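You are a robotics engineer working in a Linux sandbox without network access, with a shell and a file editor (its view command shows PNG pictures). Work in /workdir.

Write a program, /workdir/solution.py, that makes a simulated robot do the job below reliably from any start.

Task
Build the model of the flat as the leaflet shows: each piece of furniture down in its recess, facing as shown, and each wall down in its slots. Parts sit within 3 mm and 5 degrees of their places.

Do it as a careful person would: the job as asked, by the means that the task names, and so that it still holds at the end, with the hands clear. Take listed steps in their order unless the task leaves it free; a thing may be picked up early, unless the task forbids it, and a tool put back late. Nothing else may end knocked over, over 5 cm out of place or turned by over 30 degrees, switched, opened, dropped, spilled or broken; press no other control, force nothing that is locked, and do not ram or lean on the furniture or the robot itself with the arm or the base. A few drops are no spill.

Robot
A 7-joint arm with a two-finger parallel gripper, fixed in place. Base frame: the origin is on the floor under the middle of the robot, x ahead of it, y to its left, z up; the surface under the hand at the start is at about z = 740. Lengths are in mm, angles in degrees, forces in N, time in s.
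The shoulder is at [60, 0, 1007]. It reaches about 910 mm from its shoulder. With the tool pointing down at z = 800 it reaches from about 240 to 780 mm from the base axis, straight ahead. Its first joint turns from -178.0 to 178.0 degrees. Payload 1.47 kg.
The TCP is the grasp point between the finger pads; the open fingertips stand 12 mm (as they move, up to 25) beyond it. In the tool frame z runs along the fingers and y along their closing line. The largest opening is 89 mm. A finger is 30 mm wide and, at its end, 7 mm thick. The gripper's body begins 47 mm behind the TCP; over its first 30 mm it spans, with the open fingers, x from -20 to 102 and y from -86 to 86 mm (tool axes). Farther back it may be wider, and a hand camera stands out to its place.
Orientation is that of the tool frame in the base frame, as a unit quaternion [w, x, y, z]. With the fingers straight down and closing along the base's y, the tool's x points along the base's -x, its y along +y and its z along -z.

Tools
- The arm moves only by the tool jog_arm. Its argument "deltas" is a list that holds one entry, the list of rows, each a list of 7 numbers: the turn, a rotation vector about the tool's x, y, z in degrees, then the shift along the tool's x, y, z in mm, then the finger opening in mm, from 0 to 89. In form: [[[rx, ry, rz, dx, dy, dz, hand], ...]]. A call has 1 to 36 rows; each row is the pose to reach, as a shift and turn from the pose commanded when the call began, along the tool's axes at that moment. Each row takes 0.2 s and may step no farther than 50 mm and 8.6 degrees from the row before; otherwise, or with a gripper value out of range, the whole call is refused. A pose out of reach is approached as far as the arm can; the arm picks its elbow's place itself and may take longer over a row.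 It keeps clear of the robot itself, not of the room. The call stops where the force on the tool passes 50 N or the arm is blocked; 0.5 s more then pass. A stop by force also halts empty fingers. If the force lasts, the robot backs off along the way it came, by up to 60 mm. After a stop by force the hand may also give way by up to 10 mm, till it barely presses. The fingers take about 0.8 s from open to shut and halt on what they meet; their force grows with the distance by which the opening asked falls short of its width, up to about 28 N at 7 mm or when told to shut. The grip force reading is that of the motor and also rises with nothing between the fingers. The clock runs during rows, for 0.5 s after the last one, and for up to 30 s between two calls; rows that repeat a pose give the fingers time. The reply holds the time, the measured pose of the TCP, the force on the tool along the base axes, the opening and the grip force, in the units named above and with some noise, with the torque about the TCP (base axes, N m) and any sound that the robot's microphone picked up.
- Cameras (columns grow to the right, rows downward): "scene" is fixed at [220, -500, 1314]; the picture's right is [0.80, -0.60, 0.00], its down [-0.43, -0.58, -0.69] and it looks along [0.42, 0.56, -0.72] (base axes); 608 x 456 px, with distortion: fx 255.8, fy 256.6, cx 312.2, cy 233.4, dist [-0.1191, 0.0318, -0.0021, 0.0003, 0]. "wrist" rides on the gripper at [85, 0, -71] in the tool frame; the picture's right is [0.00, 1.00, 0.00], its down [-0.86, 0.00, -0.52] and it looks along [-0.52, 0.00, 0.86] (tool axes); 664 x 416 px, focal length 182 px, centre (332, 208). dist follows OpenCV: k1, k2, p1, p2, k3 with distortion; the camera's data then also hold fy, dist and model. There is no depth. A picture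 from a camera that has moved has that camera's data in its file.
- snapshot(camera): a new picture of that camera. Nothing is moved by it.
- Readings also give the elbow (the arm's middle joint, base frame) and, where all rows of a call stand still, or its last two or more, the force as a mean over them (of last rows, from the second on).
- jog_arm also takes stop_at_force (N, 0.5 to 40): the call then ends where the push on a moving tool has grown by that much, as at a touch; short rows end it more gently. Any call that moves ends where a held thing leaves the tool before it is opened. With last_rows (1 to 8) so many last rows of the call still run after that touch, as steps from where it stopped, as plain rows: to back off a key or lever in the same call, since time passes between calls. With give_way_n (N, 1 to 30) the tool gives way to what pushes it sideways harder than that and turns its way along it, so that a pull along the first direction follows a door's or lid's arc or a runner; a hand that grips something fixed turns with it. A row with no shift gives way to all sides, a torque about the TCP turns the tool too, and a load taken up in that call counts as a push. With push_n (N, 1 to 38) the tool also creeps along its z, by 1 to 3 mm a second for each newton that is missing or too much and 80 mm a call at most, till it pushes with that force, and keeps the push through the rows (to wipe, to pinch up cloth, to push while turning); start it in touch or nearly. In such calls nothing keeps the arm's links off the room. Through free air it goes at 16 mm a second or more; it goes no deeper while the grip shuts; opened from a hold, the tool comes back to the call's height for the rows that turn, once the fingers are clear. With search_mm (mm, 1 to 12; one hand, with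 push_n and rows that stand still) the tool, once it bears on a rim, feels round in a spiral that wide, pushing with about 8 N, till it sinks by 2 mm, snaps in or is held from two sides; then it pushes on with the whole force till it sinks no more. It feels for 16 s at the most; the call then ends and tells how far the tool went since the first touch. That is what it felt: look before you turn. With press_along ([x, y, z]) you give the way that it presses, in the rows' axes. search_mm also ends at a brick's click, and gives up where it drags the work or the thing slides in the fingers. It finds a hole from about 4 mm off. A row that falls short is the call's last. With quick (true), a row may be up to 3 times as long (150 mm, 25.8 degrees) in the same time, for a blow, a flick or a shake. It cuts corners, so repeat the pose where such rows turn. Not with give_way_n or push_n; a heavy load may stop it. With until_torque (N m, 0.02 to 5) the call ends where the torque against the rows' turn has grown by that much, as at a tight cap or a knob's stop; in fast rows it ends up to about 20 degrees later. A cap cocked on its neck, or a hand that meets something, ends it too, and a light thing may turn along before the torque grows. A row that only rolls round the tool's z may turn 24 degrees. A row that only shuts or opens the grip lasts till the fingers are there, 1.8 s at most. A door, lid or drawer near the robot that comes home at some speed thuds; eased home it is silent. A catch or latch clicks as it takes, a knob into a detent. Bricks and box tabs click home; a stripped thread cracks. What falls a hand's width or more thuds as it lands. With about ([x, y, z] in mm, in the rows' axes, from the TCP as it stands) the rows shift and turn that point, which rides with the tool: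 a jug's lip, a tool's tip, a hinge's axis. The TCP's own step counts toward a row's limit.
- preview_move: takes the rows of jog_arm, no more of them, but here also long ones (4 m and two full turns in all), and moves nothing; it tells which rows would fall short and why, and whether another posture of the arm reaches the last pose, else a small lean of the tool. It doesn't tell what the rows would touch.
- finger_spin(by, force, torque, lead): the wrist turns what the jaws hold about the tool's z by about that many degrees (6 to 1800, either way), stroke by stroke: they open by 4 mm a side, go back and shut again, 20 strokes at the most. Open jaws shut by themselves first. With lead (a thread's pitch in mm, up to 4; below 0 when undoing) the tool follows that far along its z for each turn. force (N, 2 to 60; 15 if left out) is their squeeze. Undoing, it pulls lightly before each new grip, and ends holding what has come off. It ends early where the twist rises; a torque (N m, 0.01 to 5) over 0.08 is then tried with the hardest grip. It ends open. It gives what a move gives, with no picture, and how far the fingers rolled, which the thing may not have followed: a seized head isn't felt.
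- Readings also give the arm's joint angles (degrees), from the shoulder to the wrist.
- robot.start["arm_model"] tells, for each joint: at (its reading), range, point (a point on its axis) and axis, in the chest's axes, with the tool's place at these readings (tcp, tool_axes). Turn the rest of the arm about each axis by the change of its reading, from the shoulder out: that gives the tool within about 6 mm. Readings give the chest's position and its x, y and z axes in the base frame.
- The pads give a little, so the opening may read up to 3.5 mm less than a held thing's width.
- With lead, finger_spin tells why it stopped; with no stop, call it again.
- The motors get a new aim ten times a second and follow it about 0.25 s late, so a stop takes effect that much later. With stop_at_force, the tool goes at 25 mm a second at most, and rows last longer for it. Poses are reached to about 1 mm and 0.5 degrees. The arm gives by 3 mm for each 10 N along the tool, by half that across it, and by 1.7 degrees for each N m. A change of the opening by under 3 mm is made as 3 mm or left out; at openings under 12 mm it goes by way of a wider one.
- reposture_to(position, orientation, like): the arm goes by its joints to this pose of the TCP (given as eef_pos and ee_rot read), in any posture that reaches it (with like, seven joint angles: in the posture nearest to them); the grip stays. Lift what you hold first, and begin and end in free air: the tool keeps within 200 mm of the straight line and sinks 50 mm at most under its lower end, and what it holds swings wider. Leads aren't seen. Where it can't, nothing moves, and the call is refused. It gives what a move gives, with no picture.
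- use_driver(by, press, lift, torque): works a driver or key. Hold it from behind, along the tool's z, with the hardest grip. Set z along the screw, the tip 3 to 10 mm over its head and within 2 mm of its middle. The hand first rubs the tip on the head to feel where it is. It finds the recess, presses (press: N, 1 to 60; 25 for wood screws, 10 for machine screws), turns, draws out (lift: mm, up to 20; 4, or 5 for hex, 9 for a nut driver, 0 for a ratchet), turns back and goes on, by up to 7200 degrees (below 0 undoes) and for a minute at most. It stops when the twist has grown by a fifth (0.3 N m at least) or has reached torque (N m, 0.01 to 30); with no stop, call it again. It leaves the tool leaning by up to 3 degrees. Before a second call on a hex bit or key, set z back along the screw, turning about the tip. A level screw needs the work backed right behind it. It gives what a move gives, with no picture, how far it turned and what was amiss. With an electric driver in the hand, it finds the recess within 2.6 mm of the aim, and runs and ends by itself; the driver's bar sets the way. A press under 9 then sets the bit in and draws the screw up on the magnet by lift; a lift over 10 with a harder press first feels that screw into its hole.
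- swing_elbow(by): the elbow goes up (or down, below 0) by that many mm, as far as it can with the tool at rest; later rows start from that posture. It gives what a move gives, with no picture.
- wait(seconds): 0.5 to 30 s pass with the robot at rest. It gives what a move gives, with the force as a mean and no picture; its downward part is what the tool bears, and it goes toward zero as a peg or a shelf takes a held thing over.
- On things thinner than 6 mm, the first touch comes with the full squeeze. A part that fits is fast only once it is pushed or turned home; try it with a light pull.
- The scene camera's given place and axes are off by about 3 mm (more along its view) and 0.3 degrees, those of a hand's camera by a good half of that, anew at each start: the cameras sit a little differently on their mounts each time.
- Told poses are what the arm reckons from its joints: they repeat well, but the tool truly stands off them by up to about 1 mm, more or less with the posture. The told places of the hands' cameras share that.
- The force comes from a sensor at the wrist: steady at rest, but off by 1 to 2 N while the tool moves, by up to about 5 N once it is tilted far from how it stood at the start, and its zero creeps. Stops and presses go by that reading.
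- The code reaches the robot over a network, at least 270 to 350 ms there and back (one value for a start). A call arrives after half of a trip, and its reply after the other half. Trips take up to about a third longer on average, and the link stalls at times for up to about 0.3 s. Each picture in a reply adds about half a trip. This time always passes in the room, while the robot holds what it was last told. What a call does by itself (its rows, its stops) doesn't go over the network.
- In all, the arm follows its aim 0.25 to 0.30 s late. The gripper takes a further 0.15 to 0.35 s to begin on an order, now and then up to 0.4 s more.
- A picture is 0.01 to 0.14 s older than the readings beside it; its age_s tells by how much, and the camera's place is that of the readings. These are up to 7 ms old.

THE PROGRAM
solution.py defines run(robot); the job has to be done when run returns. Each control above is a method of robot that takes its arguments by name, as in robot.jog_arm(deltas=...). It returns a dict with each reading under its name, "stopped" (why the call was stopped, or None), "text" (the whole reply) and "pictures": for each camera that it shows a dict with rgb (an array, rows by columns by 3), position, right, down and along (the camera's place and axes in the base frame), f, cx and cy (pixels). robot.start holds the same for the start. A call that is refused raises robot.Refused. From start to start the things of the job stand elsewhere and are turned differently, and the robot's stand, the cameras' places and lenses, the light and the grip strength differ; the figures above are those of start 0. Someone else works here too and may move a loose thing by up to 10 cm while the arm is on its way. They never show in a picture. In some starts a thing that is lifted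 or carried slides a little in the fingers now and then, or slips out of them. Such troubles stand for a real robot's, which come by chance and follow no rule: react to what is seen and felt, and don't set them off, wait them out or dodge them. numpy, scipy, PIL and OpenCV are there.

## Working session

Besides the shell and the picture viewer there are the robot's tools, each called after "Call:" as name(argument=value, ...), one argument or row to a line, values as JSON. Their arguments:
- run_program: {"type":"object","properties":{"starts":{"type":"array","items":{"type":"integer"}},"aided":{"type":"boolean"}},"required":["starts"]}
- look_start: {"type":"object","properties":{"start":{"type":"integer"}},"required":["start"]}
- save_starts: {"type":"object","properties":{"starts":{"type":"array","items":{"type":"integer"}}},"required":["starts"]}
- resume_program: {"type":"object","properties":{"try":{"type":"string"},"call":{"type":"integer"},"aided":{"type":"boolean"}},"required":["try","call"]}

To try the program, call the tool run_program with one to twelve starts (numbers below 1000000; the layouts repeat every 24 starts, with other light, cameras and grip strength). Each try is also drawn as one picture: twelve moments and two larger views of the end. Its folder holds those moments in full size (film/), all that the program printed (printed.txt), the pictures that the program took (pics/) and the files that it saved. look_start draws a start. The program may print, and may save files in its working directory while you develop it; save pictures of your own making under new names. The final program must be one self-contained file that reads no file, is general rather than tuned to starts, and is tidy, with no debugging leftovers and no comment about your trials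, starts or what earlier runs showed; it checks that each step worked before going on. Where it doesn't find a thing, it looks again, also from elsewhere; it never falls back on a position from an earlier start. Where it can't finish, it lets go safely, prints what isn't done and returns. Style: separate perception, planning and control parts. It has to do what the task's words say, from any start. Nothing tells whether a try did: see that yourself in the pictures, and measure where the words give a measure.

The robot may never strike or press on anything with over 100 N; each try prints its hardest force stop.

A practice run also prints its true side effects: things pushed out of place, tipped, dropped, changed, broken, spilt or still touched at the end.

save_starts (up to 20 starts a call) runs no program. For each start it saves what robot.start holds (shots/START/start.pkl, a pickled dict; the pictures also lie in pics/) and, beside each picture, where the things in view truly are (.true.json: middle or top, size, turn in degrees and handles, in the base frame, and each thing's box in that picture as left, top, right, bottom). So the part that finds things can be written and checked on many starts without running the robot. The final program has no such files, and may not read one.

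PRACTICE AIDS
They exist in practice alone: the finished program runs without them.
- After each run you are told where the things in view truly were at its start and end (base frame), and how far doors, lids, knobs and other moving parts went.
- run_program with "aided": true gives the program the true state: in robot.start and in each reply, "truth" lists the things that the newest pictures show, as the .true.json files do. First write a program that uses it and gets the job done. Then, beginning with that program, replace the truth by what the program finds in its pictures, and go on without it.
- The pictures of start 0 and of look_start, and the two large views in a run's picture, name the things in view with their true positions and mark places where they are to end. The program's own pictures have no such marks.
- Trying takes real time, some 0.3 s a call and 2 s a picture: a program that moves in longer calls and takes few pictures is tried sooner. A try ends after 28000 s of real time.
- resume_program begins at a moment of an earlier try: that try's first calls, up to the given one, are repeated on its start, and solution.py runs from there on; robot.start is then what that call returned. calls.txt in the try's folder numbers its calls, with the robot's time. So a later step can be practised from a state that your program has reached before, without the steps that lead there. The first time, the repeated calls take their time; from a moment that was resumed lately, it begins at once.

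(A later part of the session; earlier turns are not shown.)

View /tmp/ends_c.png

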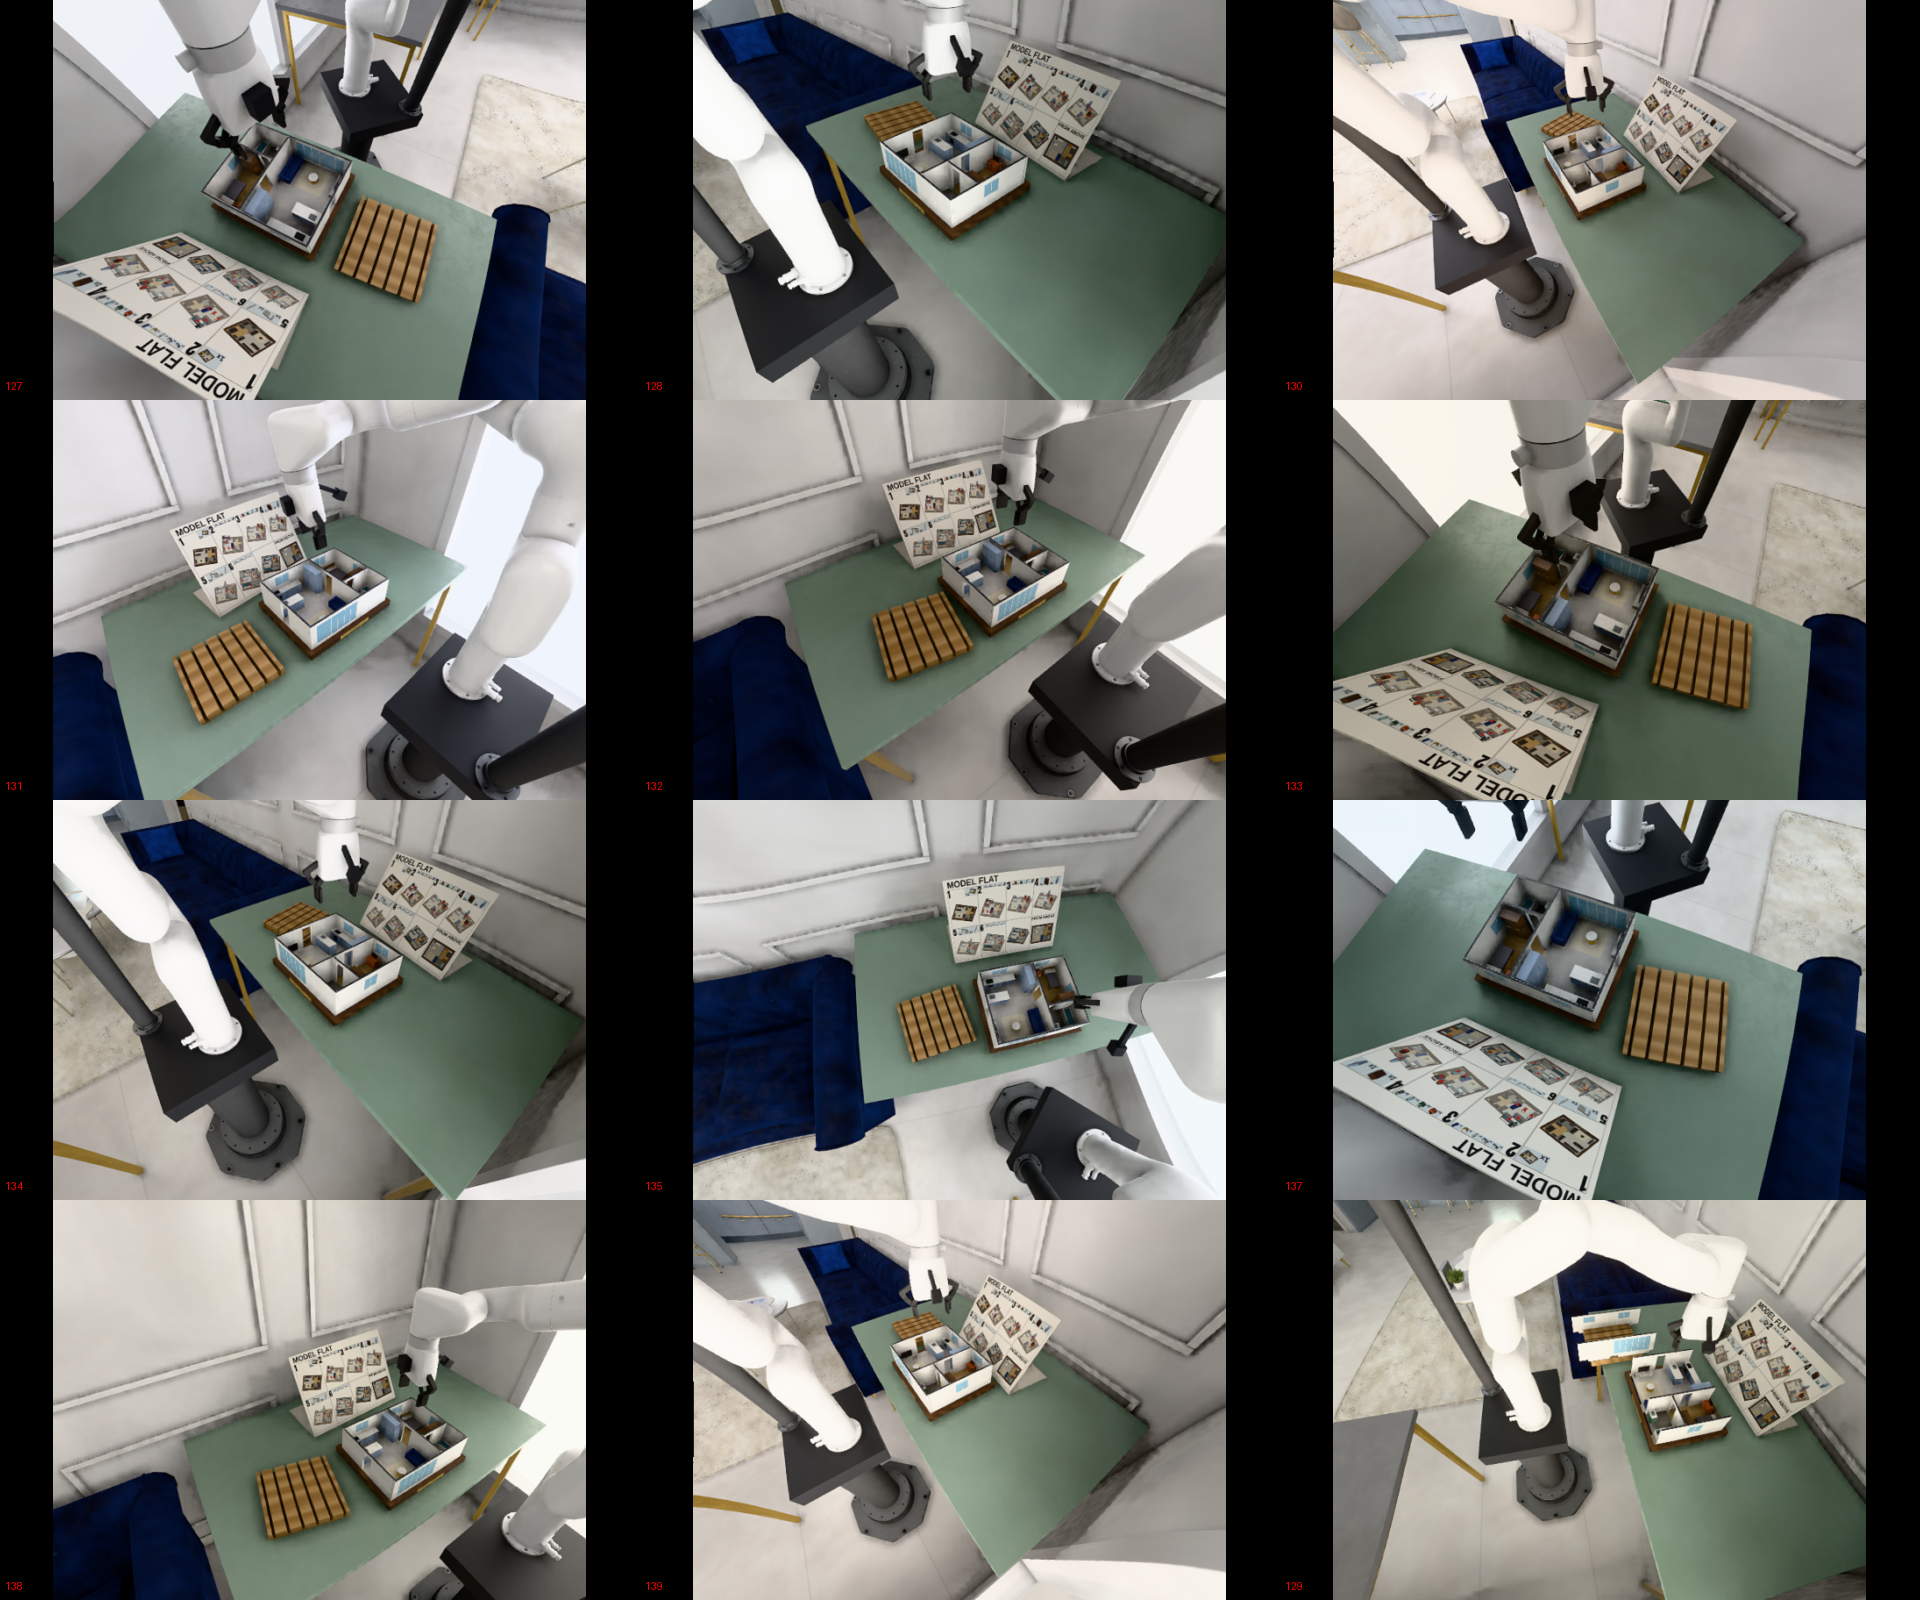

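```bash
cd /workdir; head -5 runs/069_start129/calls.txt | cut -c1-300; grep -n -i "stop" runs/069_start129/calls.txt | cut -c1-260 | head -20; ls runs/069_start129/pics | wc -l; ls runs/069_start129/pics | head; sed -n 283,345p src/g_job.py
```

```text
1 0.2 s snapshot
2 6.0 s reposture_to
3 7.1 s jog_arm
4 7.4 s snapshot
5 10.0 s reposture_to
2010
000_scene.json
000_scene.png
000_wrist.json
000_wrist.png
001_scene.json
001_scene.png
005_wrist.json
005_wrist.png
009_wrist.json
009_wrist.png
                over = abs(shown[1] - (top - height)) < abs(shown[1] - height) and part in self.fallen
                pose = spun(part.shape, scene.loose[part], 180 * (side > 0))
                scene.note(part, pose @ shift(z=top) @ turn(y=180) if over else pose)
                self.faced.add(part)
                return
            if shown is not None and shown[0] < 3.5:
                plain.append(side)
        if len(plain) == 1 and part not in self.fallen:
            scene.note(part, spun(part.shape, scene.loose[part], 180 * (plain[0] < 0)))
            self.faced.add(part)


# ======================================================================================
# The job: handling the parts
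# ======================================================================================

ATTEMPTS, SEARCHES = 16, 3
HOVER = 8.0
NUDGES = [(0, 0), (0, 0), (1.5, 0), (-1.5, 0), (0, 1.2), (0, -1.2), (3, 0), (-3, 0)]


class Builder(Scout):
    """Takes the parts one by one and seats them."""

    def __init__(self, arm):
        super().__init__(arm)
        self.move, self.origin, self.setbacks, self.give_ups = None, None, 0, Counter()

    def come_over(self, move):
        """Brings the open fingers over the part, looking at it on the way. Gives the views."""
        arm, scene, part = self.arm, self.scene, move.part
        high = first_look(move, scene.loose[part], scene.plate[2, 3] + 125)
        if high is None or not self.travel(high, scene.unsure()):
            self.blame(move, f"there is no way to the {part.name}")
        views = self.look_before(move, [])
        arm.ask = move.opening
        hover = move.hover(scene.loose[part], move.opening)
        if not (self.travel(hover) if part.is_wall else arm.lower(hover)):
            self.blame(move, f"the hand met something over the {part.name}")
        arm.set_opening(move.opening)
        return self.look_before(move, views)

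    def look_before(self, move, views):
        """The views with a new one, which shows the part and its neighbours in their places."""
        views = views + [self.look()]
        self.check_surroundings(views[-1])
        if not self.sight(move.part, views):
            self.blame(move, f"the {move.part.name} isn't where it was")
        return views

    def reach_for(self, move):
        """Brings the open fingers round the part. Gives the views from the way there."""
        arm, scene, part, views = self.arm, self.scene, move.part, []
        if move.rescues_wall:
            arm.set_opening(move.opening)
            hover = move.hover(scene.loose[part], move.opening)
            if not self.attempt(self.travel, hover) or apart(arm.aim, hover)[0] > 1:
                self.blame(move, f"there is no way to the {part.name}")
        else:
            views = self.come_over(move)
        if not arm.lower(scene.loose[part] @ move.approach):
            self.blame(move, f"the hand met something at the {part.name}")
        return views
```

```bash
cd /workdir; cat src/e_planning.py | sed -n 1,330p
```

```text
# ======================================================================================
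# Planning: reach and routes
# ======================================================================================

SHOULDER = np.array([60.0, 0.0, 1007.0])
UPPER_ARM, FOREARM, HAND = np.array([52.5, 0, 293]), np.array([-77.5, 0, 342.5]), np.array([-76, 0, 247])
POLE_AZIMUTH = 108.0


def tool_pose(position, bearing, tilt=0.0):
    """The hand pointing down with its camera toward `bearing`, then tilted so that the
    fingers point that way too."""
    return shift(*position) @ turn(z=bearing) @ turn(x=180) @ turn(y=tilt)


def tool_at(joints):
    a, b, c, d, e, f, g = joints
    return (shift(*SHOULDER) @ turn(z=a) @ turn(y=b) @ turn(z=c) @ shift(*UPPER_ARM) @ turn(y=d)
            @ shift(*FOREARM) @ turn(z=e) @ turn(y=f) @ shift(*HAND) @ turn(z=g + 180))


def posture(tool, spare=6.0):
    """The joint angles for this pose with the elbow up, or None where it is out of reach."""
    upper, fore = np.linalg.norm(UPPER_ARM), np.linalg.norm(FOREARM)
    along = tool[:3, 2]
    flange = tool[:3, 3] - HAND[2] * along - SHOULDER
    forward = flange
    for _ in range(4):
        wrist = flange + HAND[0] * unit(forward - (forward @ along) * along)
        span, azimuth = np.linalg.norm(wrist), np.arctan2(wrist[1], wrist[0])
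        at_shoulder, at_elbow = np.arccos(np.clip(
            [(upper ** 2 + span ** 2 - fore ** 2) / (2 * upper * span),
             (upper ** 2 + fore ** 2 - span ** 2) / (2 * upper * fore)], -1, 1))
        shoulder = np.arccos(wrist[2] / span) - at_shoulder - np.arcsin(UPPER_ARM[0] / upper)
        elbow = np.pi - at_elbow + np.arcsin(UPPER_ARM[0] / upper) - np.arcsin(FOREARM[0] / fore)
        forward = np.r_[np.sin(shoulder + elbow) * np.array([np.cos(azimuth), np.sin(azimuth)]),
                        np.cos(shoulder + elbow)]
    azimuth, shoulder, elbow = np.degrees([azimuth, shoulder, elbow])
    hand = (turn(y=-shoulder - elbow) @ turn(z=-azimuth) @ tool)[:3, :3]
    swivel, bend, roll = np.degrees([np.arctan2(hand[1, 2], hand[0, 2]), np.arccos(np.clip(hand[2, 2], -1, 1)),
                                     np.arctan2(hand[2, 1], -hand[2, 0])])
    if (span > upper + fore - spare or np.hypot(*wrist[:2]) < 90 or azimuth > POLE_AZIMUTH
            or elbow > 172 or bend < 12 or abs(swivel) > 110):
        return None
    return np.array([azimuth, shoulder, 0.0, elbow, swivel, bend, wrap(roll + 180)])


def strain(joints):
    """A cost for postures near the arm's limits."""
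    return max(0, abs(joints[6]) - 155) / 8 + max(0, 50 - joints[3]) / 15 + max(0, 25 - joints[5]) / 10


def line(start, goal, step=45.0, swing=8.0):
    """Poses from start to goal, straight and evenly spaced."""
    distance, angle = apart(start, goal)
    count = max(1, int(np.ceil(max(distance / step, angle / swing))))
    return [between(start, goal, (k + 1) / count) for k in range(count)]


def keeps_clear(poses, body, obstacles, margin):
    """Whether the body keeps the margin all the way, or near the ends what those allow."""
    first, last = (body.at(pose).gap(obstacles, margin) - 0.5 for pose in (poses[0], poses[-1]))
    for pose in poses[1:-1]:
        need = min(margin, *(gap + 0.2 * sum(apart(pose, end)) * (margin > 10)
                             for gap, end in [(first, poses[0]), (last, poses[-1])]))
        if body.at(pose).gap(obstacles, margin + 1) < need:
            return False
    return True


def slide_is_clear(start, goal, body, obstacles):
    poses = [start] + line(start, goal, 12, 4)
    return (keeps_clear(poses, body, obstacles, 6)
            and all(posture(pose, 2) is not None for pose in poses[3::3]))


def swing_is_clear(first, last, body, obstacles):
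    """The same for a move by the joints, from one posture to another."""
    count = int(np.abs(last - first) @ [3, 3, 2, 3, 2, 2, 1] / 10) + 3
    return keeps_clear([tool_at(joints) for joints in np.linspace(first, last, count)], body, obstacles, 22)


def perch(pose, height):
    """The pose lifted to a height, and drawn toward the arm as far as reach asks."""
    pose = raised(pose, max(0, height - pose[2, 3]))
    inward = unit((SHOULDER - pose[:3, 3]) * [1, 1, 0])
    for distance in range(0, 200, 20):
        drawn = shift(*(distance * inward)) @ pose
        if posture(drawn) is not None:
            return drawn
    return None


def hub(first, last, arm, turned, rolled):
    """A posture with the hand high up and pointing down, part of the way from one to another."""
    azimuth, roll = first[[0, 6]] + (last - first)[[0, 6]] * [turned, rolled]
    return np.array([min(azimuth, POLE_AZIMUTH - 1), arm[0], 0, arm[1], 0, 180 - sum(arm), roll])


def route(start, joints, goal, body, known, unsure):
    """Legs from start to goal, each (straight, pose); the others go by the joints. Where it is
    unsure what stands in a place, the hand keeps out of it or rises from it."""
    obstacles, (distance, angle) = known + unsure, apart(start, goal)
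    if distance < 130 and angle < 25 and slide_is_clear(start, goal, body, obstacles):
        return [(True, goal)]

    @functools.cache
    def perches(rise):
        first, last = (perch(pose, min(start[2, 3], goal[2, 3]) + rise) for pose in (start, goal))
        first = start if first is None else first
        clear = (last is not None and slide_is_clear(start, first, body, known)
                 and slide_is_clear(last, goal, body, obstacles))
        return (first, last) if clear else None

    detours = itertools.product([(-22, 125), (5, 95)], (0.5, 0, 1), (0.5, 0, 1))
    for detour, rise in itertools.product([None, *detours], (0, 40, 80, 120, 160, 210, 270)):
        if perches(rise) is None:
            continue
        first, last = perches(rise)
        rises, sinks = apart(start, first)[0] > 1, apart(last, goal)[0] > 1
        ends = [posture(first) if rises else joints, posture(last)]
        via = [hub(*ends, *detour)] if detour else []
        stops = [ends[0], *via, ends[1]]
        if all(swing_is_clear(a, b, body, obstacles) for a, b in zip(stops, stops[1:])):
            return ([(True, first)] * rises + [(False, tool_at(stop)) for stop in via] + [(False, last)]
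                    + [(True, goal)] * sinks)
    return None


# ======================================================================================
# Planning: places to look from
# ======================================================================================

def lookouts(points, distance, scene, wish, joints, *without):
    """Hand poses from which the points are seen, the best first.

    `wish` gives a cost for the direction from their middle to the camera.
    """
    point, options = points.mean(0), []
    for bearing, tilt, off, farther in itertools.product(
            range(0, 360, 15), range(-20, 51, 10), (19, 5), (1, 1.25, 1.6)):
        ahead = CAMERA[:3, 3] + distance * farther * turn(y=-off)[:3, 2]
        tool = tool_pose(point, bearing, tilt) @ shift(*-ahead)
        toward = unit(carry(tool, CAMERA[:3, 3]) - point)
        options.append((wish(toward) + 3 * (farther - 1) + abs(tilt) / 60 + (off < 19) / 4, tool))
    ranked = []
    for cost, tool in sorted(options, key=lambda option: option[0]):
        if len(ranked) > 150 or cost == np.inf:
            break
        angles = posture(tool, 10)
        if angles is not None:
            ranked.append((cost + strain(angles) + abs(angles[6] - joints[6]) / 400, tool))
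    obstacles, screens, hand = scene.obstacles() + scene.unsure(), scene.screens(*without), hand_boxes(WIDEST)
    for _, tool in sorted(ranked, key=lambda option: option[0]):
        if (hand.at(tool).gap(obstacles, 30) > 22
                and not screens.hide(points, carry(tool, CAMERA[:3, 3])).any()):
            yield tool


def from_above(toward):
    return 4 * (1 - toward[2])


def from_side(direction, slant):
    """The wish to look from this level direction, slanting by this much from the vertical."""
    best = np.sin(np.radians(slant)) * unit(direction) + np.cos(np.radians(slant)) * UP
    return lambda toward: 4 * np.linalg.norm(toward - best)


def either_side(direction, slant):
    near, far = from_side(direction, slant), from_side(-direction, slant)
    return lambda toward: min(near(toward), far(toward) + 0.5)


def squarely_from(direction):
    """The wish to see an upright face well, or not at all."""
    wish = from_side(direction, 50)
    return lambda toward: wish(toward) if toward @ direction > 0.42 else np.inf


# ======================================================================================
# Planning: grasps and goals
# ======================================================================================

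@dataclass
class Move:
    """How to take a part and where to put it.

    `grip` is the tool's pose in the part's frame. A far part is taken with the hand askew, in
    the pose `approach`, and turns into the grip as the fingers shut. The hand comes from the
    direction `way`, which is straight up unless the part leans. The pads end up `width` apart,
    and need `span` to pass the part.
    """
    part: Part
    grip: np.ndarray
    approach: np.ndarray
    way: np.ndarray
    width: float
    span: float
    cost: float
    opening: float = WIDEST
    goal: np.ndarray = None
    seat: np.ndarray = None

    @property
    def skew(self):
        return apart(self.grip, self.approach)[1]

    @property
    def rescues_wall(self):
        return self.part.is_wall and self.seat is None

    def hover(self, pose, opening):
        """The tool's pose over the part, from which it comes down."""
        tool = pose @ self.approach
        top = (carry(pose, self.part.shape.hull.corners()) @ self.way).max()
        return shift(*self.way * (top + 10 - (finger_boxes(opening).at(tool).corners() @ self.way).min())) @ tool


GRIP_LIMIT = 82.0
# A lean of the hand is a tilt about the closing line, a roll across it and a turn about the vertical.
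UPRIGHT_LEANS = [(tilt, 0, 0) for tilt in (0, 10, -10, 20, -20)]
STEEP_LEANS = [(tilt, 0, 0) for tilt in (0, 15, -15, -25, 30, 40, 50, 65)]
FAR_LEANS = list(itertools.product((0, 20, 35, 50), (0, -8, 8, -15, 15), (0, -25, 25)))
WALL_LEANS = list(itertools.product((0, -20, 20, -45, 45), (0, -12, 12, -24, 24, -35, 35), [0]))


def grip_frames(part, pose, from_any_side):
    """For each line along which the pads may close on the part and each side that the hand may
    come from: a frame with y along that line and z to that side, and the part's size in it."""
    up, shape = pose[2, :3], part.shape
    yaws = np.arange(0, 360, 30) + np.degrees(np.arctan2(up[1], up[0])) if part.is_round else range(0, 360, 90)
    sides = [way[2, :3] for way in FLAT_WAYS if way[2, :3] @ up > -0.5] if from_any_side else [up]
    for closing, up in itertools.product([turn(z=yaw)[:3, 0] for yaw in yaws] + [UP, -UP], sides):
        if abs(closing @ up) < 0.75:
            frame, along = np.eye(4), unit(np.cross(closing, up))
            frame[:3, :3] = np.c_[along, closing, np.cross(along, closing)]
            corners = shape.hull.corners() @ frame[:3, :3]
            low, high = corners.min(0), corners.max(0)
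            size = high - low
            if part.is_round and closing[2] == 0:
                size[1] = shape.size[1]
            yield frame @ shift(*(low + high)[:2] / 2, low[2]), size


def squared(in_hand, part):
    """A part's pose in the hand, once the pads have set its faces square to themselves."""
    across = in_hand[1, :3]
    by_the_side = part.is_round and abs(across[2]) < 0.7
    across = across * ([1, 1, 0] if by_the_side else np.eye(3)[np.abs(across).argmax()])
    correction = turn(*np.degrees(np.cross(in_hand[:3, :3] @ unit(across), [0, 1, 0])))
    pivot = np.array([0, 0, 10.0])
    return shift(*pivot) @ correction @ shift(*-pivot) @ in_hand


PAD = np.array(list(itertools.product(spread(-15, 15, 3), [0], spread(-33, 0, 3))))


def pad_contact(shape, tip):
    """How pads with their tips at this pose meet the part: how far apart they are then, how far
    off its middle, on what area both bear, and round which point."""
    points, axis, solid = carry(tip, PAD), np.abs(tip[:3, 1]).argmax(), shape.spans[:len(shape.blocks)]
    under = np.delete((points[:, None] > solid[..., 0]) & (points[:, None] < solid[..., 1]), axis, 2).all(2)
    low, high = np.where(under, solid[:, axis, 0], 1e3).min(1), np.where(under, solid[:, axis, 1], -1e3).max(1)
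    both = under.any(1) & (low < low.min() + 0.6) & (high > high.max() - 0.6)
    across = ((low.min() + high.max()) / 2 - shape.hull.centres[0, axis]) * np.sign(tip[axis, 1])
    return high.max() - low.min(), across, 9.0 * both.sum(), points[both].sum(0) / max(1, both.sum())


def grip_places(part, base, size, tilt, roll, sunk):
    """Where along a grip frame and how high the fingertips may be: `sunk` above the underside at least."""
    length, width, tall = size
    lowest = sunk + 3 + np.abs(np.sin(np.radians([tilt, roll]))) @ [15, width / 2 + 16]
    heights = {max(lowest, tall - depth) for depth in ((30, 20) if part.is_wall else (45, 32, 18))}
    if sunk or roll and not part.is_wall:
        steps = [step for step in (12, 24, 40, 60, 80, 100) if step <= length / 2 - (30 if part.is_wall else 12)]
    else:
        steps = np.linspace(0, length / 2, 9)[1:]
    balance = carry(inverse(base), part.shape.weight_point)[0] if part.is_wall else 0
    return itertools.product([balance] + [side * step for step in steps for side in (-1, 1)], heights)


def grips(part, pose, leans, sunk):
    """The ways to take a part, the cheapest first. One that is to be `sunk` is taken at its widest."""
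    shape, found = part.shape, []
    for (base, size), (tilt, roll, yaw) in itertools.product(grip_frames(part, pose, leans is WALL_LEANS), leans):
        way = (pose @ base)[:3, 2]
        for offset, height in grip_places(part, base, size, tilt, roll, sunk) if size[1] <= GRIP_LIMIT else []:
            tip = base @ tool_pose((offset, 0, height), 0, tilt)
            width, across, area, middle = pad_contact(shape, tip)
            span, grip = size[1] + 2 * abs(across), tip @ shift(0, across, -tip_reach(width))
            if (area < (170 if sunk else 100) or span > GRIP_LIMIT or sunk and span > width + 1
                    or hand_boxes(width + 6).at(grip).gap(shape.blocks, 2) < 1.5):
                continue
            cost = (abs(tilt) / 12 + abs(roll) / 4 + abs(yaw) / 10 + 6 * (1 - way[2]) + 250 / area
                    + 2.5 * (width > size[0] + 1) + (span - width) / 6
                    + np.linalg.norm(((middle - shape.weight_point) @ base[:3, :3])[:2]) / 15)
            pads = base @ shift(*carry(inverse(base), middle))
            approach = pads @ turn(z=yaw) @ turn(x=roll) @ inverse(pads) @ grip
            found.append(Move(part, grip, approach, way, width, span, cost))
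    return sorted(found, key=lambda move: move.cost)


def first_look(move, pose, height):
    """Where the hand looks at a part from before it comes down. A wall's end has to show."""
    tool = move.hover(pose, move.opening)
    if move.part.is_wall:
        tool, end = raised(tool, max(15, height - tool[2, 3])), move.part.shape.high[0]
        along = pose[:3, 0] * np.sign(pose[:3, 0] @ tool[:3, 0])
        camera = (carry(tool, CAMERA[:3, 3]) - pose[:3, 3]) @ along
        places = [shift(*along * way) @ tool for way in (max(0, end + 10 - camera), 30 - end - camera)]
        tool = next((place for place in places if posture(place) is not None), tool)
    return perch(tool, height)


def approach_cost(start, tool, openings, obstacles, least):
    """The cost of coming straight from the start to this pose, and the best of the openings for it."""
    angles = posture(tool)
    if angles is None or posture(start) is None:
        return np.inf, None
    best, poses = (np.inf, None), [start] + line(start, tool, 20)
    for rank, opening in enumerate(openings):
        hand = hand_boxes(opening)
        gap = min(hand.at(pose).gap(obstacles, 8) for pose in poses)
        if gap >= least:
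            best = min(best, (strain(angles) + 0.3 * rank + (8 - gap) / 4, opening))
        if gap >= 8:
            break
```

```bash
cd /workdir; cat src/e_planning.py | sed -n 330,581p
```

```text
            break
    return best


def plan_move(part, scene, goals, leans, sunk=0.0, without=()):
    """The cheapest way to take a loose part to one of the goals, each (cost, pose)."""
    pose, best = scene.loose[part], None
    things, floors = scene.parts(part, *without) + scene.stands().grown(4) + ROBOT_BODY.grown(25), scene.floors()
    room = min(4, part.shape.hull.at(pose).gap(things, 10) - 6)
    for move in grips(part, pose, leans, sunk):
        limit = np.inf if best is None else best.cost
        if move.cost >= limit:
            break
        tool, closed = pose @ move.approach, hand_boxes(move.width)
        if posture(tool) is None or closed.at(tool).gap(floors, 3) < 2:
            continue
        needed = move.span + (0.4 if part.is_wall else 0.8) * move.skew
        openings = sorted({min(WIDEST, needed + more) for more in (18, 12, 8)}, reverse=True)
        openings = [opening for opening in openings if hand_boxes(opening).at(tool).gap(floors, 3) > 1]
        if not openings or move.skew > 1 and not part.is_wall and (
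                openings[-1] == WIDEST or part.shape.hull.at(tool @ inverse(move.grip)).gap(things, 5) < room):
            continue
        cost, opening = approach_cost(move.hover(pose, move.width), tool, openings,
                                      things + floors.grown([0, 0, -6]), 2)
        cost += 10 * (part.is_wall and posture(raised(tool, 115)) is None)
        cost += sum(5 * max(0, 1 - sum(apart(tool, mishap)) / 60) for mishap in scene.mishaps)
        for goal_cost, goal in goals:
            if move.cost + cost + goal_cost >= limit:
                break
            end = goal @ move.grip
            if end[2, 2] > (0.05 if part.is_wall else -0.4) or closed.at(end).gap(floors, 3) < 2:
                continue
            last, _ = approach_cost(raised(end, 115 if part.is_wall else 45), end,
                                    [min(WIDEST, move.width + 7)], things, 1.5)
            if move.cost + cost + goal_cost + last < limit:
                limit = move.cost + cost + goal_cost + last
                best = replace(move, cost=limit, opening=opening, goal=goal)
    return best


def plan_install(part, scene, without=()):
    goals = [(0.0, scene.plate @ seat) for seat in part.seats()]
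    move = plan_move(part, scene, goals, UPRIGHT_LEANS, part.depth, without)
    return move and replace(move, seat=inverse(scene.plate) @ move.goal)


def way_in(part, seat, scene):
    """How far to the side a part comes down to keep off its neighbours, and from what height."""
    others = scene.parts(part).at(inverse(scene.plate))
    body = part.shape.hull.at(raised(seat, part.depth + 3))
    side = min(itertools.product((0, -2, 2, -4, 4), repeat=2),
               key=lambda xy: 0.1 * np.hypot(*xy) - body.at(shift(*xy)).gap(others, 5))
    height = next(up for up in range(30, 300, 10) if body.at(shift(*side, up)).gap(others, 30) > 22)
    return np.array(side, float), height


def free_spots(things, scene, near, count=8):
    """Places on the table with room round them, within easy reach and near a pose; each with a cost."""
    probe, spots = Boxes.spanning((-1, 1, -1, 1, 0, 150)), []
    x0, x1, y0, y1 = np.add(TABLE_AREA, [50, -50, 50, -50])
    for x, y in itertools.product(spread(x0, x1, 25), spread(y0, y1, 25)):
        spot = scene.table @ shift(x, y, TABLE_TOP)
        reach = np.hypot(*(spot[:3, 3] - SHOULDER)[:2])
        room = probe.at(spot).gap(things, 90) if 300 < reach < 710 else 0
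        if room > 28:
            cost = apart(spot, near)[0] / 200 + max(0, reach - 560) / 40 + max(0, y0 + 50 - y) / 25
            spots.append((cost + (90 - room) / 15, cost, spot))
    chosen = []
    for _, cost, spot in sorted(spots, key=lambda option: option[0]):
        if len(chosen) < count and all(apart(spot, other)[0] > 60 for _, other in chosen):
            chosen.append((cost, spot))
    return chosen


def free_poses(part, scene, rests):
    """Poses on the table in which the part rests clear of everything, each with a cost."""
    things, poses = scene.screens(part), []
    for (cost, spot), yaw, rest in itertools.product(
            free_spots(things, scene, scene.loose[part]), range(0, 360, 30), rests):
        pose = spot @ turn(z=yaw) @ rest
        room = part.shape.hull.at(pose).gap(things, 50)
        if room > 12 and carry(inverse(scene.table) @ pose, part.shape.hull.corners())[:, 1].min() > TABLE_AREA[2] + 15:
            poses.append((cost + (50 - room) / 12, pose))
    return sorted(poses, key=lambda option: option[0])


def turns_left(shape, pose):
    """How many quarter turns in the hand it takes to stand the shape upright."""
    axis = np.abs(pose[2, :3]).argmax()
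    if axis == 2:
        return 0 if pose[2, 2] > 0 else 2
    return 1 if shape.size[1 - axis] <= GRIP_LIMIT else 2


def plan_set_aside(part, scene, without=()):
    """A move to a free place on the table. A part that has fallen over gets nearer to upright if it can."""
    turns = turns_left(part.shape, scene.loose[part])
    for wanted in sorted({max(0, turns - 1), turns}):
        rests = [resting(part.shape, way) for way in FLAT_WAYS if turns_left(part.shape, way) == wanted]
        if part.is_round:
            rests = [rest @ turn(z=yaw) for rest in rests for yaw in range(0, 360, 90)]
        goals = free_poses(part, scene, rests)
        for leans in (STEEP_LEANS, FAR_LEANS):
            move = plan_move(part, scene, goals, leans, without=without)
            if move:
                return move
    return None


def plan_rack(part, scene):
    """A move that puts a fallen wall into a free row of the rack: upright, or else on its end."""
    taken = [scene.racked[other][1, 3] for other in scene.in_rack() if other is not part]
    rows = [y for _, y in RACK_ROWS if all(abs(y - other) > 10 for other in taken)]
    things = scene.parts(part) + LEAFLET_BULK.at(scene.leaflet)
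    for ways in ([np.eye(4)], [turn(y=90), turn(y=-90)]):
        goals = [(abs(x) / 30, scene.rack @ shift(x, y) @ turn(z=yaw) @ resting(part.shape, way))
                 for x, y, yaw, way in itertools.product((0, -25, 25, -50, 50), rows, (0, 180), ways)]
        goals = [(cost, goal) for cost, goal in goals if part.shape.hull.at(goal).gap(things, 15) > 12]
        move = plan_move(part, scene, goals, WALL_LEANS)
        if move:
            return move
    return None


@dataclass
class Drag:
    """How a lying wall is drawn along under the fingertips: the tool's poses, from the one in
    which it touches, and the wall's pose at the end."""
    part: Part
    opening: float
    stops: list
    goal: np.ndarray = None

    def fingertips(self, stop):
        reach = self.opening / 2 + 3
        return carry(self.stops[stop], [(x, y, tip_reach(self.opening)) for x in (-10, 10) for y in (-reach, reach)])


def presses(part, pose, obstacles, lever):
    """The ways to set both fingertips on a lying wall about this far from its middle, the best first."""
    found = []
    for opening, offset, yaw, tilt in itertools.product(
            (60, 24), range(-100, 101, 25), range(0, 360, 90), (0, 15, 30)):
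        spot = carry(pose, [offset, part.shape.high[1] * np.sign(pose[2, 1]), 56])
        tool = tool_pose(spot, heading(pose) + yaw, tilt) @ shift(z=-tip_reach(opening))
        press = Drag(part, opening, [tool])
        tips = carry(inverse(pose), press.fingertips(0))
        if (part.shape.colour_at(tips * [1, 0, 1]) != "").all():
            cost, _ = approach_cost(raised(tool, 40), tool, [opening], obstacles, 3)
            cost += 100 / opening + abs(abs(offset) - lever) / 25 + tilt / 10 + abs(tips[0, 1] - tips[1, 1]) / 3
            found.append((cost, press))
    return [press for cost, press in sorted(found, key=lambda option: option[0]) if cost < np.inf]


def overhangs(shape, flat, scene):
    """Poses in which a flat wall stands out over the table's near edge without tipping, the nearest first."""
    start, goals = inverse(scene.table) @ flat, []
    for x, yaw in itertools.product(spread(TABLE_AREA[0] + 60, TABLE_AREA[1] - 60, 35), range(0, 360, 90)):
        pose = spun(shape, start, yaw - heading(start))
        middle, front = carry(pose, shape.weight_point), carry(pose, shape.hull.corners())[:, 1].min()
        goals.append(scene.table @ shift(x - middle[0], TABLE_AREA[2] - min(middle[1] - 24, front + 75)) @ pose)
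    return sorted(goals, key=lambda goal: displacement(shape, flat, goal))


def drag_ways(part, flat, scene):
    """Ways for a lying wall from its flat pose to the table's edge, each a list of poses. The
    wall may slide off the rack or the plate, but can't climb them."""
    shape, things = part.shape, scene.parts(part) + LEAFLET_BULK.at(scene.leaflet)
    slabs = [RACK.blocks.at(scene.rack), PLATE.hull.at(scene.plate)]
    propped = displacement(shape, flat, scene.loose[part]) > 12
    body = Boxes.spanning((shape.low[0], shape.high[0], -40, 40, shape.low[2], shape.high[2]))

    def in_the_way(pose):
        return sum((slab for slab in slabs if not propped or body.at(pose).gap(slab, 1) > 0), things)

    def is_clear(start, goal):
        obstacles = in_the_way(start)
        return (body.at(goal).gap(obstacles, 6) > 5
                and keeps_clear([start] + line(start, goal, 12, 4), body, obstacles, 5))

    def stays_on_table(pose):
        middle = carry(inverse(scene.table) @ pose, shape.weight_point)
        return middle[0] > TABLE_AREA[0] + 50 and middle[1] > TABLE_AREA[2] + 50

    if body.at(flat).gap(scene.parts(part), 1) < -5:
        return
    steps = sorted(itertools.product(range(-200, 201, 40), repeat=2), key=lambda step: np.hypot(*step))[1:]
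    stops = [shift(*step) @ flat for step in np.array(steps) @ (turn(z=heading(flat)))[:2, :2].T]
    stops = [flat] + [stop for stop in stops if stays_on_table(stop) and is_clear(flat, stop)]
    for goal in overhangs(shape, flat, scene):
        stop = next((stop for stop in stops if is_clear(stop, goal)), None)
        if stop is not None:
            yield [flat, stop, goal]


def can_drag(drag, sinking, things, scene):
    """Whether the hand can follow, also where the wall sinks under it, and stays over the table."""
    path = drag.stops[:1] + line(*drag.stops[:2], 15, 5) + line(*drag.stops[1:], 15, 5)
    if carry(inverse(scene.table), drag.fingertips(-1))[:, 1].min() < TABLE_AREA[2] + 8:
        return False
    postures, hand = [posture(tool) for tool in path], hand_boxes(drag.opening)
    return (all(angles is not None for angles in postures) and np.abs(np.diff(postures, axis=0)).max() < 30
            and all(hand.at(raised(tool, -sinking * min(1, k / 6))).gap(things, 3) > 2 for k, tool in enumerate(path)))


def plan_drag(part, scene):
    """A drag that brings a lying wall to where it can be taken by its faces. It is drawn along
    by its middle, but turned on the spot by an end."""
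    pose, things = scene.loose[part], scene.parts(part) + LEAFLET_BULK.at(scene.leaflet) + ROBOT_BODY
    if abs(pose[2, 1]) < 0.8:
        return None
    flat, middle = laid_flat(part.shape, pose, scene), part.shape.weight_point
    drawing, turning = (presses(part, pose, things, lever) for lever in (0, 100))
    sinking = carry(pose - flat, middle)[2]

    def drag_along(way):
        on_the_spot = np.linalg.norm(carry(way[-1] - flat, middle)) < 2 * apart(flat, way[-1])[1]
        drags = (replace(press, stops=[stop @ inverse(flat) @ press.stops[0] for stop in way], goal=way[-1])
                 for press in (turning if on_the_spot else drawing))
        return next((drag for drag in drags if can_drag(drag, sinking, things, scene)), None)

    best, least = None, np.inf
    for drag in itertools.islice(filter(None, map(drag_along, drag_ways(part, flat, scene))), 24):
        move = plan_rack(part, replace(scene, loose={**scene.loose, part: drag.goal}))
        if move and move.cost < least:
            best, least = drag, move.cost
        if least < 18:
            break
    return best


def plan_tidying(strays, scene):
    """A move that clears away the first of these parts that can be reached."""
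    moves = (plan_rack(part, scene) or plan_drag(part, scene) if part.is_wall else plan_set_aside(part, scene)
             for part in strays)
    return next(filter(None, moves), None)


def plan_next(part, scene, ready):
    """The next move toward seating a part: to its seat if it is `ready`, else to a better place,
    else a move that takes a neighbour out of the way."""
    def own_move(without=()):
        move = plan_install(part, scene, without) if ready else None
        return move or (None if part.is_wall else plan_set_aside(part, scene, without))

    move = own_move()
    neighbours = sorted((other for other in scene.loose if other is not part and not other.is_wall),
                        key=lambda other: apart(scene.loose[other], scene.loose[part])[0])
    for count in range(1, min(4, len(neighbours)) + 1):
        if move is None and own_move(neighbours[:count]):
            move = plan_tidying(neighbours[count - 1::-1], scene)
    return move
```

```bash
cd /workdir; cat src/d_scene.py src/d_tumbled.py
```

```text
# ======================================================================================
# Perception: what is known of the table
# ======================================================================================

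TABLE_AREA = (-630, 630, -215, 485)
WHOLE_TABLE = (-660, 660, -260, 480)
TABLE_TOP = -PLATE_SIZE[2]
ROOM = Boxes.spanning((*TABLE_AREA, TABLE_TOP - 40, TABLE_TOP), (-900, 900, 490, 600, -100, 900),
                      (690, 800, -900, 600, -100, 900))
# The robot's column, its stand and the pole on the stand, in the base frame.
ROBOT_BODY = Boxes.spanning((-10, 130, -70, 70, 0, 1070), (-140, 175, -140, 220, 0, 740),
                            (-135, -75, 135, 195, 0, 1500))


@dataclass
class Scene:
    """Where things are. The table's frame is where the plate stood at first, and `flooring` is
    how its top looked then.

    A part is loose (with its pose), seated (with its pose on the plate), lost (with the pose
    in which it was last seen), in the hand, or not seen yet. Each wall has its place in the rack.
    `mishaps` are the poses of the hand in which it couldn't take hold.
    """
    table: np.ndarray
    plate: np.ndarray
    leaflet: np.ndarray = None
    flooring: np.ndarray = None
    rack: np.ndarray = None
    loose: dict = field(default_factory=dict)
    seated: dict = field(default_factory=dict)
    lost: dict = field(default_factory=dict)
    racked: dict = field(default_factory=dict)
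    mishaps: list = field(default_factory=list)
    surveyed: bool = False

    def poses(self):
        return {**self.loose, **{part: self.plate @ seat for part, seat in self.seated.items()}}

    def note(self, part, pose):
        """The part lies loose in this pose."""
        self.forget(part)
        self.loose[part] = pose

    def lose(self, part, pose):
        self.forget(part)
        self.lost[part] = pose

    def forget(self, part):
        for known in (self.loose, self.seated, self.lost):
            known.pop(part, None)

    def on_table(self, part, pose):
        """Whether the part rests squarely on the table in this pose."""
        underside = carry(inverse(self.table) @ pose, part.shape.hull.corners())[:, 2].min()
        return abs(underside - TABLE_TOP) < 3 and np.abs(pose[2, :3]).max() > 0.999

    def in_rack(self):
        """The walls that stand in their rows, or did when they were last seen."""
        known = {**self.loose, **self.lost}
        return [part for part, place in self.racked.items()
                if part in known and abs((inverse(self.rack @ place) @ known[part])[1:3, 3]).max() < 4]

    def astray(self):
        """The loose parts that aren't where they could stay, the walls first."""
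        return [part for part in WALLS + FURNITURE if part in self.loose and part not in self.in_rack()
                and (part.is_wall or not self.on_table(part, self.loose[part]))]

    def seated_near(self, part, reach):
        """The seated parts within this distance of a loose one, the nearest first."""
        hulls = {other: other.shape.hull.at(pose) for other, pose in self.poses().items()}
        gaps = {other: hulls[other].gap(hulls[part], reach + 1) for other in self.seated}
        return sorted((other for other in gaps if gaps[other] < reach), key=gaps.get)

    def parts(self, *without):
        return sum((part.shape.blocks.at(pose) for part, pose in self.poses().items()
                    if part not in without), Boxes())

    def stands(self):
        return sum((boxes.at(pose) for boxes, pose in [(LEAFLET_BULK, self.leaflet), (RACK.blocks, self.rack)]
                    if pose is not None), Boxes())

    def floors(self):
        return ROOM.at(self.table) + PLATE.hull.at(self.plate)

    def screens(self, *without):
        """What may hide a thing from a camera."""
        return self.parts(*without) + self.stands() + PLATE.hull.grown(-0.05).at(self.plate)

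    def obstacles(self):
        lost = [part.shape.blocks.at(pose) for part, pose in self.lost.items()]
        return sum(lost, self.parts() + self.stands() + self.floors() + ROBOT_BODY)

    def unsure(self):
        """Where things may stand that haven't been seen yet, or have been moved since."""
        if not self.surveyed:
            return (Boxes.spanning((*TABLE_AREA, TABLE_TOP, TABLE_TOP + 110)).at(self.table)
                    + LEAFLET_BULK.grown(15).at(self.leaflet))
        floor = self.table[2, 3] + TABLE_TOP
        places = [(pose, 110, part.shape.size[2] - 12) for part, pose in {**self.loose, **self.lost}.items()
                  if not part.is_wall]
        places += [(pose, 170, 190) for part, pose in self.lost.items() if part.is_wall and part not in self.in_rack()]
        return Boxes.spanning(*[[*np.c_[pose[:2, 3] - reach, pose[:2, 3] + reach].ravel(), floor, floor + height]
                                for pose, reach, height in places])


# ======================================================================================
# Perception: parts that have fallen, by their outlines against the table and the plate
# ======================================================================================

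HALF_PLATE = np.divide(PLATE_SIZE[:2], 2)
FLAT_WAYS = (np.eye(4), turn(x=90), turn(x=-90), turn(y=90), turn(y=-90), turn(x=180))
FLIPS = (np.eye(4), turn(x=180), turn(y=180), turn(z=180))


def see_flooring(views, plate):
    """The tones of the empty plate's top at 2 mm a pixel: the lowest and the highest round each place."""
    x, y = np.meshgrid(*[np.arange(-half, half + 1, 2) for half in HALF_PLATE])
    points = carry(plate, np.dstack([x, y, 0 * x]))
    seen = np.array([view.sees(points.reshape(-1, 3), Boxes()).reshape(x.shape) for view in views])
    tones = np.array([read_pixels(view.tones, view.project(points)) for view in views])
    tones[~seen & seen.any(0)] = np.nan
    usual = np.nanmedian(tones, axis=0)
    return np.array([spread_out(usual, np.ones((5, 5))) for spread_out in (cv2.erode, cv2.dilate)])


def in_any_light(tones, colours):
    """How well the tones go with any of the colours, lit or shaded."""
    return np.max([likeness(tones, colour, shaded) for colour in set(colours) for shaded in (False, True)], axis=0)


def evidence_for(part, colours, view, scene):
    """For each colour and pixel: up to 1 where it shows a part of that colour rather than what
    should be there, and down to -1 where it shows the bare table or plate."""
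    tones = cv2.GaussianBlur(view.tones, (0, 0), 0.7)
    on_table, on_plate = view.meets(scene.table, TABLE_TOP), view.meets(scene.plate, 0)
    table = ((on_table > np.add(TABLE_AREA[::2], 5)) & (on_table < np.add(TABLE_AREA[1::2], -5))).all(2)
    plate = (np.abs(on_plate) < HALF_PLATE - 2).all(2)
    low, high = (read_pixels(bound, (on_plate + HALF_PLATE) / 2) for bound in scene.flooring)
    miss = np.maximum(low - tones, 0) / [0.1, 0.15, 0.6] + np.maximum(tones - high, 0) / [0.1, 0.15, 0.3]
    usual = np.where(plate, 1 / (1 + (miss ** 2).sum(2) ** 2 / 50),
                     np.maximum(likeness(tones, "table"), likeness(tones, "shadow")))
    things = [(other.shape.boxes_of(colour).at(pose), [colour], True) for other, pose in scene.poses().items()
              if other is not part for colour in set(other.shape.face_colours)]
    things += [(PLATE.hull.at(scene.plate), ["brown"], ~plate)]
    things += [] if scene.rack is None else [(RACK.blocks.at(scene.rack), ["walnut", "oak"], True)]
    bare = (table | plate) & ~view.covered(LEAFLET_BULK.grown(5).at(scene.leaflet))
    usual[~bare] = 1
    for boxes, its_colours, where in things:
        there = view.covered(boxes.grown(3)) & where
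        usual[there] = np.maximum(usual[there], in_any_light(tones[there], its_colours))
        bare &= ~there
    own = np.array([in_any_light(tones, [colour]) for colour in colours])
    evidence = np.where(bare, (1 - usual) * (0.4 + 0.6 * own) - usual * (1 - own),
                        0.7 * (1 - usual) * own - 0.7 * usual * (1 - own))
    return np.pad(np.float32(evidence * ~view.covered(view.hand)), [(0, 0), (1, 1), (1, 1)])


def relief(part, scene):
    """The height of all that is known besides the part, over the table at 2 mm a pixel."""
    boxes = scene.parts(part) + PLATE.hull.at(raised(scene.plate, -3))
    boxes += Boxes() if scene.rack is None else RACK.blocks.at(scene.rack)
    heights = np.full(np.diff(WHOLE_TABLE)[::-2] // 2, TABLE_TOP, np.float32)
    for corners in sorted(boxes.at(inverse(scene.table)).corners().reshape(-1, 8, 3), key=lambda box: box[:, 2].max()):
        outline = cv2.convexHull(np.int32((corners[:, :2] - WHOLE_TABLE[::2]) / 2 + 0.5))
        cv2.fillConvexPoly(heights, outline, float(np.sort(corners[:, 2])[4]))
    return cv2.erode(heights, np.ones((3, 3)))


class Evidence:
    """What some views tell for a part or against it, in any pose."""

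    def __init__(self, part, views, scene):
        self.shape, self.scene, self.views, self.relief = part.shape, scene, views, relief(part, scene)
        shape, self.random = part.shape, np.random.default_rng(0)
        some = self.random.permutation(len(shape.face_points))[:300]
        colours, self.colours = np.unique(shape.face_colours[some], return_inverse=True)
        self.maps = [evidence_for(part, colours, view, scene) for view in views]
        self.distances = [np.pad(view.distances(scene.screens(part).grown(1)), 1) + 5 for view in views]
        self.points = shape.face_points[some] - shape.hull.centres[0]
        self.ways = unit(self.random.normal(size=(400, 3)))
        self.shown = np.array([~shape.blocks.grown(-0.05).hide(shape.face_points[some], 1e5 * way)
                               * np.maximum(shape.face_normals[some] @ way, 0) for way in self.ways])

    def at(self, points, k, maps, colours):
        """The evidence of one view for these points: none for those that are hidden."""
        view = self.views[k]
        x, y = np.moveaxis(np.clip(view.project(points) + 1.5, 0, np.array(maps.shape[:0:-1]) - 1).astype(int), -1, 0)
        return maps[colours, y, x] * (np.linalg.norm(points - view.eye, axis=-1) < self.distances[k][y, x])

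    def places(self, area, count):
        """The points in an area round which the views agree best that the part is there."""
        cell = 5
        x, y = np.meshgrid(np.arange(*area[:2], cell), np.arange(*area[2:], cell))
        layers = [carry(self.scene.table, np.dstack([x, y, 0 * x + z])) for z in range(-25, 90, cell)]
        pictures, votes = [maps.max(0, keepdims=True) for maps in self.maps], np.zeros((len(layers), *x.shape))
        for layer, points in zip(votes, layers):
            each = np.array([self.at(points, k, picture, 0) for k, picture in enumerate(pictures)])
            layer += np.maximum(0, (each + 2 * np.minimum(each, 0)).sum(0) / (1 + np.abs(each).sum(0)))
        votes, size = ndimage.gaussian_filter(votes, 8 / cell, mode="constant"), int(self.shape.size.max() / cell)
        peaks = np.argwhere((votes == ndimage.maximum_filter(votes, (50, 2 * size, 2 * size))) & (votes > 0.08))
        peaks = sorted(peaks, key=lambda peak: -votes[tuple(peak)])[:count]
        log("   places", [(round(votes[z, y, x], 2), *np.round(layers[z][y, x]).tolist()) for z, y, x in peaks])
        return [layers[z][y, x] for z, y, x in peaks]

    def clearances(self, points):
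        """How far each of these points is over the things that are known to be there."""
        local = carry(inverse(self.scene.table), points)
        return local[..., 2] - read_pixels(self.relief, (local[..., :2] - WHOLE_TABLE[::2]) / 2)

    def score(self, axes, middles):
        """The mean evidence on the part's faces, for many poses at once."""
        points, total = self.points @ axes.transpose(0, 2, 1) + middles[:, None], 0
        for k, view in enumerate(self.views):
            shown = self.shown[(((view.eye - middles)[:, None] @ axes)[:, 0] @ self.ways.T).argmax(1)]
            total += (self.at(points, k, self.maps[k], self.colours) * shown).mean(1) * 4 / len(self.views)
        return total + 0.1 * np.clip(self.clearances(points), -15, 0).mean(1)

    def poses(self, point, way, count=2):
        """Poses near the point and about this way up that the evidence speaks for, no two alike:
        the best of many random ones, each improved by ever smaller random steps."""
        shape, random, many = self.shape, self.random, 2000
        yaws = random.uniform(0, 360, (many, 1)) * UP
        tilts = random.normal(0, 22, (many, 3)) * (random.random((many, 1)) < 0.6)
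        turns = Rotation.from_rotvec(tilts, degrees=True) * Rotation.from_rotvec(yaws, degrees=True)
        axes = turns.as_matrix() @ way[:3, :3]
        middles = point + random.normal(0, 10, (many, 3)) - (axes @ random.choice(self.points, many)[..., None])[..., 0]
        middles[:, 2] -= self.clearances(self.points @ axes.transpose(0, 2, 1) + middles[:, None]).min(1)
        scores = self.score(axes, middles)
        for k, step in enumerate(np.geomspace(12, 1.5, 110)):
            keep = np.argsort(-scores)[:max(20, 150 - 3 * k)]
            axes, middles, scores = axes[keep], middles[keep], scores[keep]
            moves = step * random.normal(size=(len(keep), 6)) * (random.random((len(keep), 6)) < 0.4)
            trial = Rotation.from_rotvec(moves[:, :3], degrees=True).as_matrix() @ axes, middles + 0.5 * moves[:, 3:]
            new = self.score(*trial)
            better = (new > scores) & (trial[0][:, 2] @ way[2, :3] > 0.55)
            axes[better], middles[better], scores[better] = trial[0][better], trial[1][better], new[better]
        poses = []
        for k in np.argsort(-scores):
            pose = np.r_[np.c_[axes[k], middles[k]], [[0, 0, 0, 1]]] @ shift(*-shape.hull.centres[0])
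            if len(poses) < count and all(displacement(shape, pose, other) > 7 for other in poses):
                poses.append(pose)
        return poses

    def of(self, pose):
        return self.score(pose[None, :3, :3], carry(pose, self.shape.hull.centres))[0]


def squarely(shape, pose):
    """The nearest pose in which one of the shape's faces is level."""
    axis, middle = np.abs(pose[2, :3]).argmax(), carry(pose, shape.hull.centres[0])
    nearest_up = pose[:3, axis] * np.sign(pose[2, axis])
    correction = turn(*np.degrees(np.arccos(min(1, nearest_up[2]))) * unit(np.cross(nearest_up, UP)))
    return shift(*middle) @ correction @ shift(*-middle) @ pose


def laid_flat(shape, pose, scene):
    """The nearest pose in which the shape rests squarely on the table."""
    pose = squarely(shape, pose)
    return raised(pose, TABLE_TOP - carry(inverse(scene.table) @ pose, shape.hull.corners())[:, 2].min())


def spot_fallen(part, point, last_pose, views, scene):
    """A sighting of a part that lies anyhow near the point, or None."""
    shape, evidence, screens = part.shape, Evidence(part, views, scene), scene.screens(part)
    middle = shift(*shape.hull.centres[0])

    def best_of(poses):
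        found = [examine(shape, pose, views, screens, TOPPLED, (7, 5, 3, 2, 1.5)) for pose in poses]
        return max(found, key=lambda sighting: sighting.score + 0.5 * evidence.of(sighting.pose))

    poses = [last_pose] + [pose for way in FLAT_WAYS for pose in evidence.poses(point, way)]
    best = best_of(poses + [squarely(shape, pose) for pose in poses])
    for changes in (FLIPS, [np.eye(4), *map(twist, 4 * np.r_[np.eye(6), -np.eye(6)])]):
        best = best_of([best.pose @ middle @ change @ inverse(middle) for change in changes])
        log("   fallen", best.edges, best.colours, evidence.of(best.pose), round(lean(best.pose)))
    flat = examine(shape, laid_flat(shape, best.pose, scene), views, screens)
    best = flat if flat.edges > best.edges - 0.08 and displacement(shape, flat.pose, best.pose) < 8 else best
    return best if best.edges > 0.55 and best.colours > 0.35 and evidence.of(best.pose) > 0.1 else None
```

```bash
cd /workdir; python3 - <<'E'
import re,json,glob,numpy as np
L=[l.split() for l in open('runs/069_start129/calls.txt')]
print(len(L))
from collections import Counter
print(Counter(l[3] for l in L))
print(set(len(l) for l in L))
for l in L:
    if len(l)>4: print(l)
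fs=sorted(glob.glob('runs/069_start129/pics/*_wrist.json'),key=lambda f:int(f.split('/')[-1].split('_')[0]))
print(len(fs),fs[-1]); print(open(fs[-1]).read())
E
```

```text
4264
Counter({'jog_arm': 2450, 'snapshot': 1003, 'reposture_to': 811})
{4}
1003 runs/069_start129/pics/4375_wrist.json
{"position": [547.8, -125.3, 1085.1], "right": [-0.9651, 0.2617, -0.0029], "down": [0.2222, 0.8252, 0.5193], "along": [0.1383, 0.5006, -0.8545], "f": 182.5, "cx": 332.0, "cy": 208.0, "age_s": 0.042}
```

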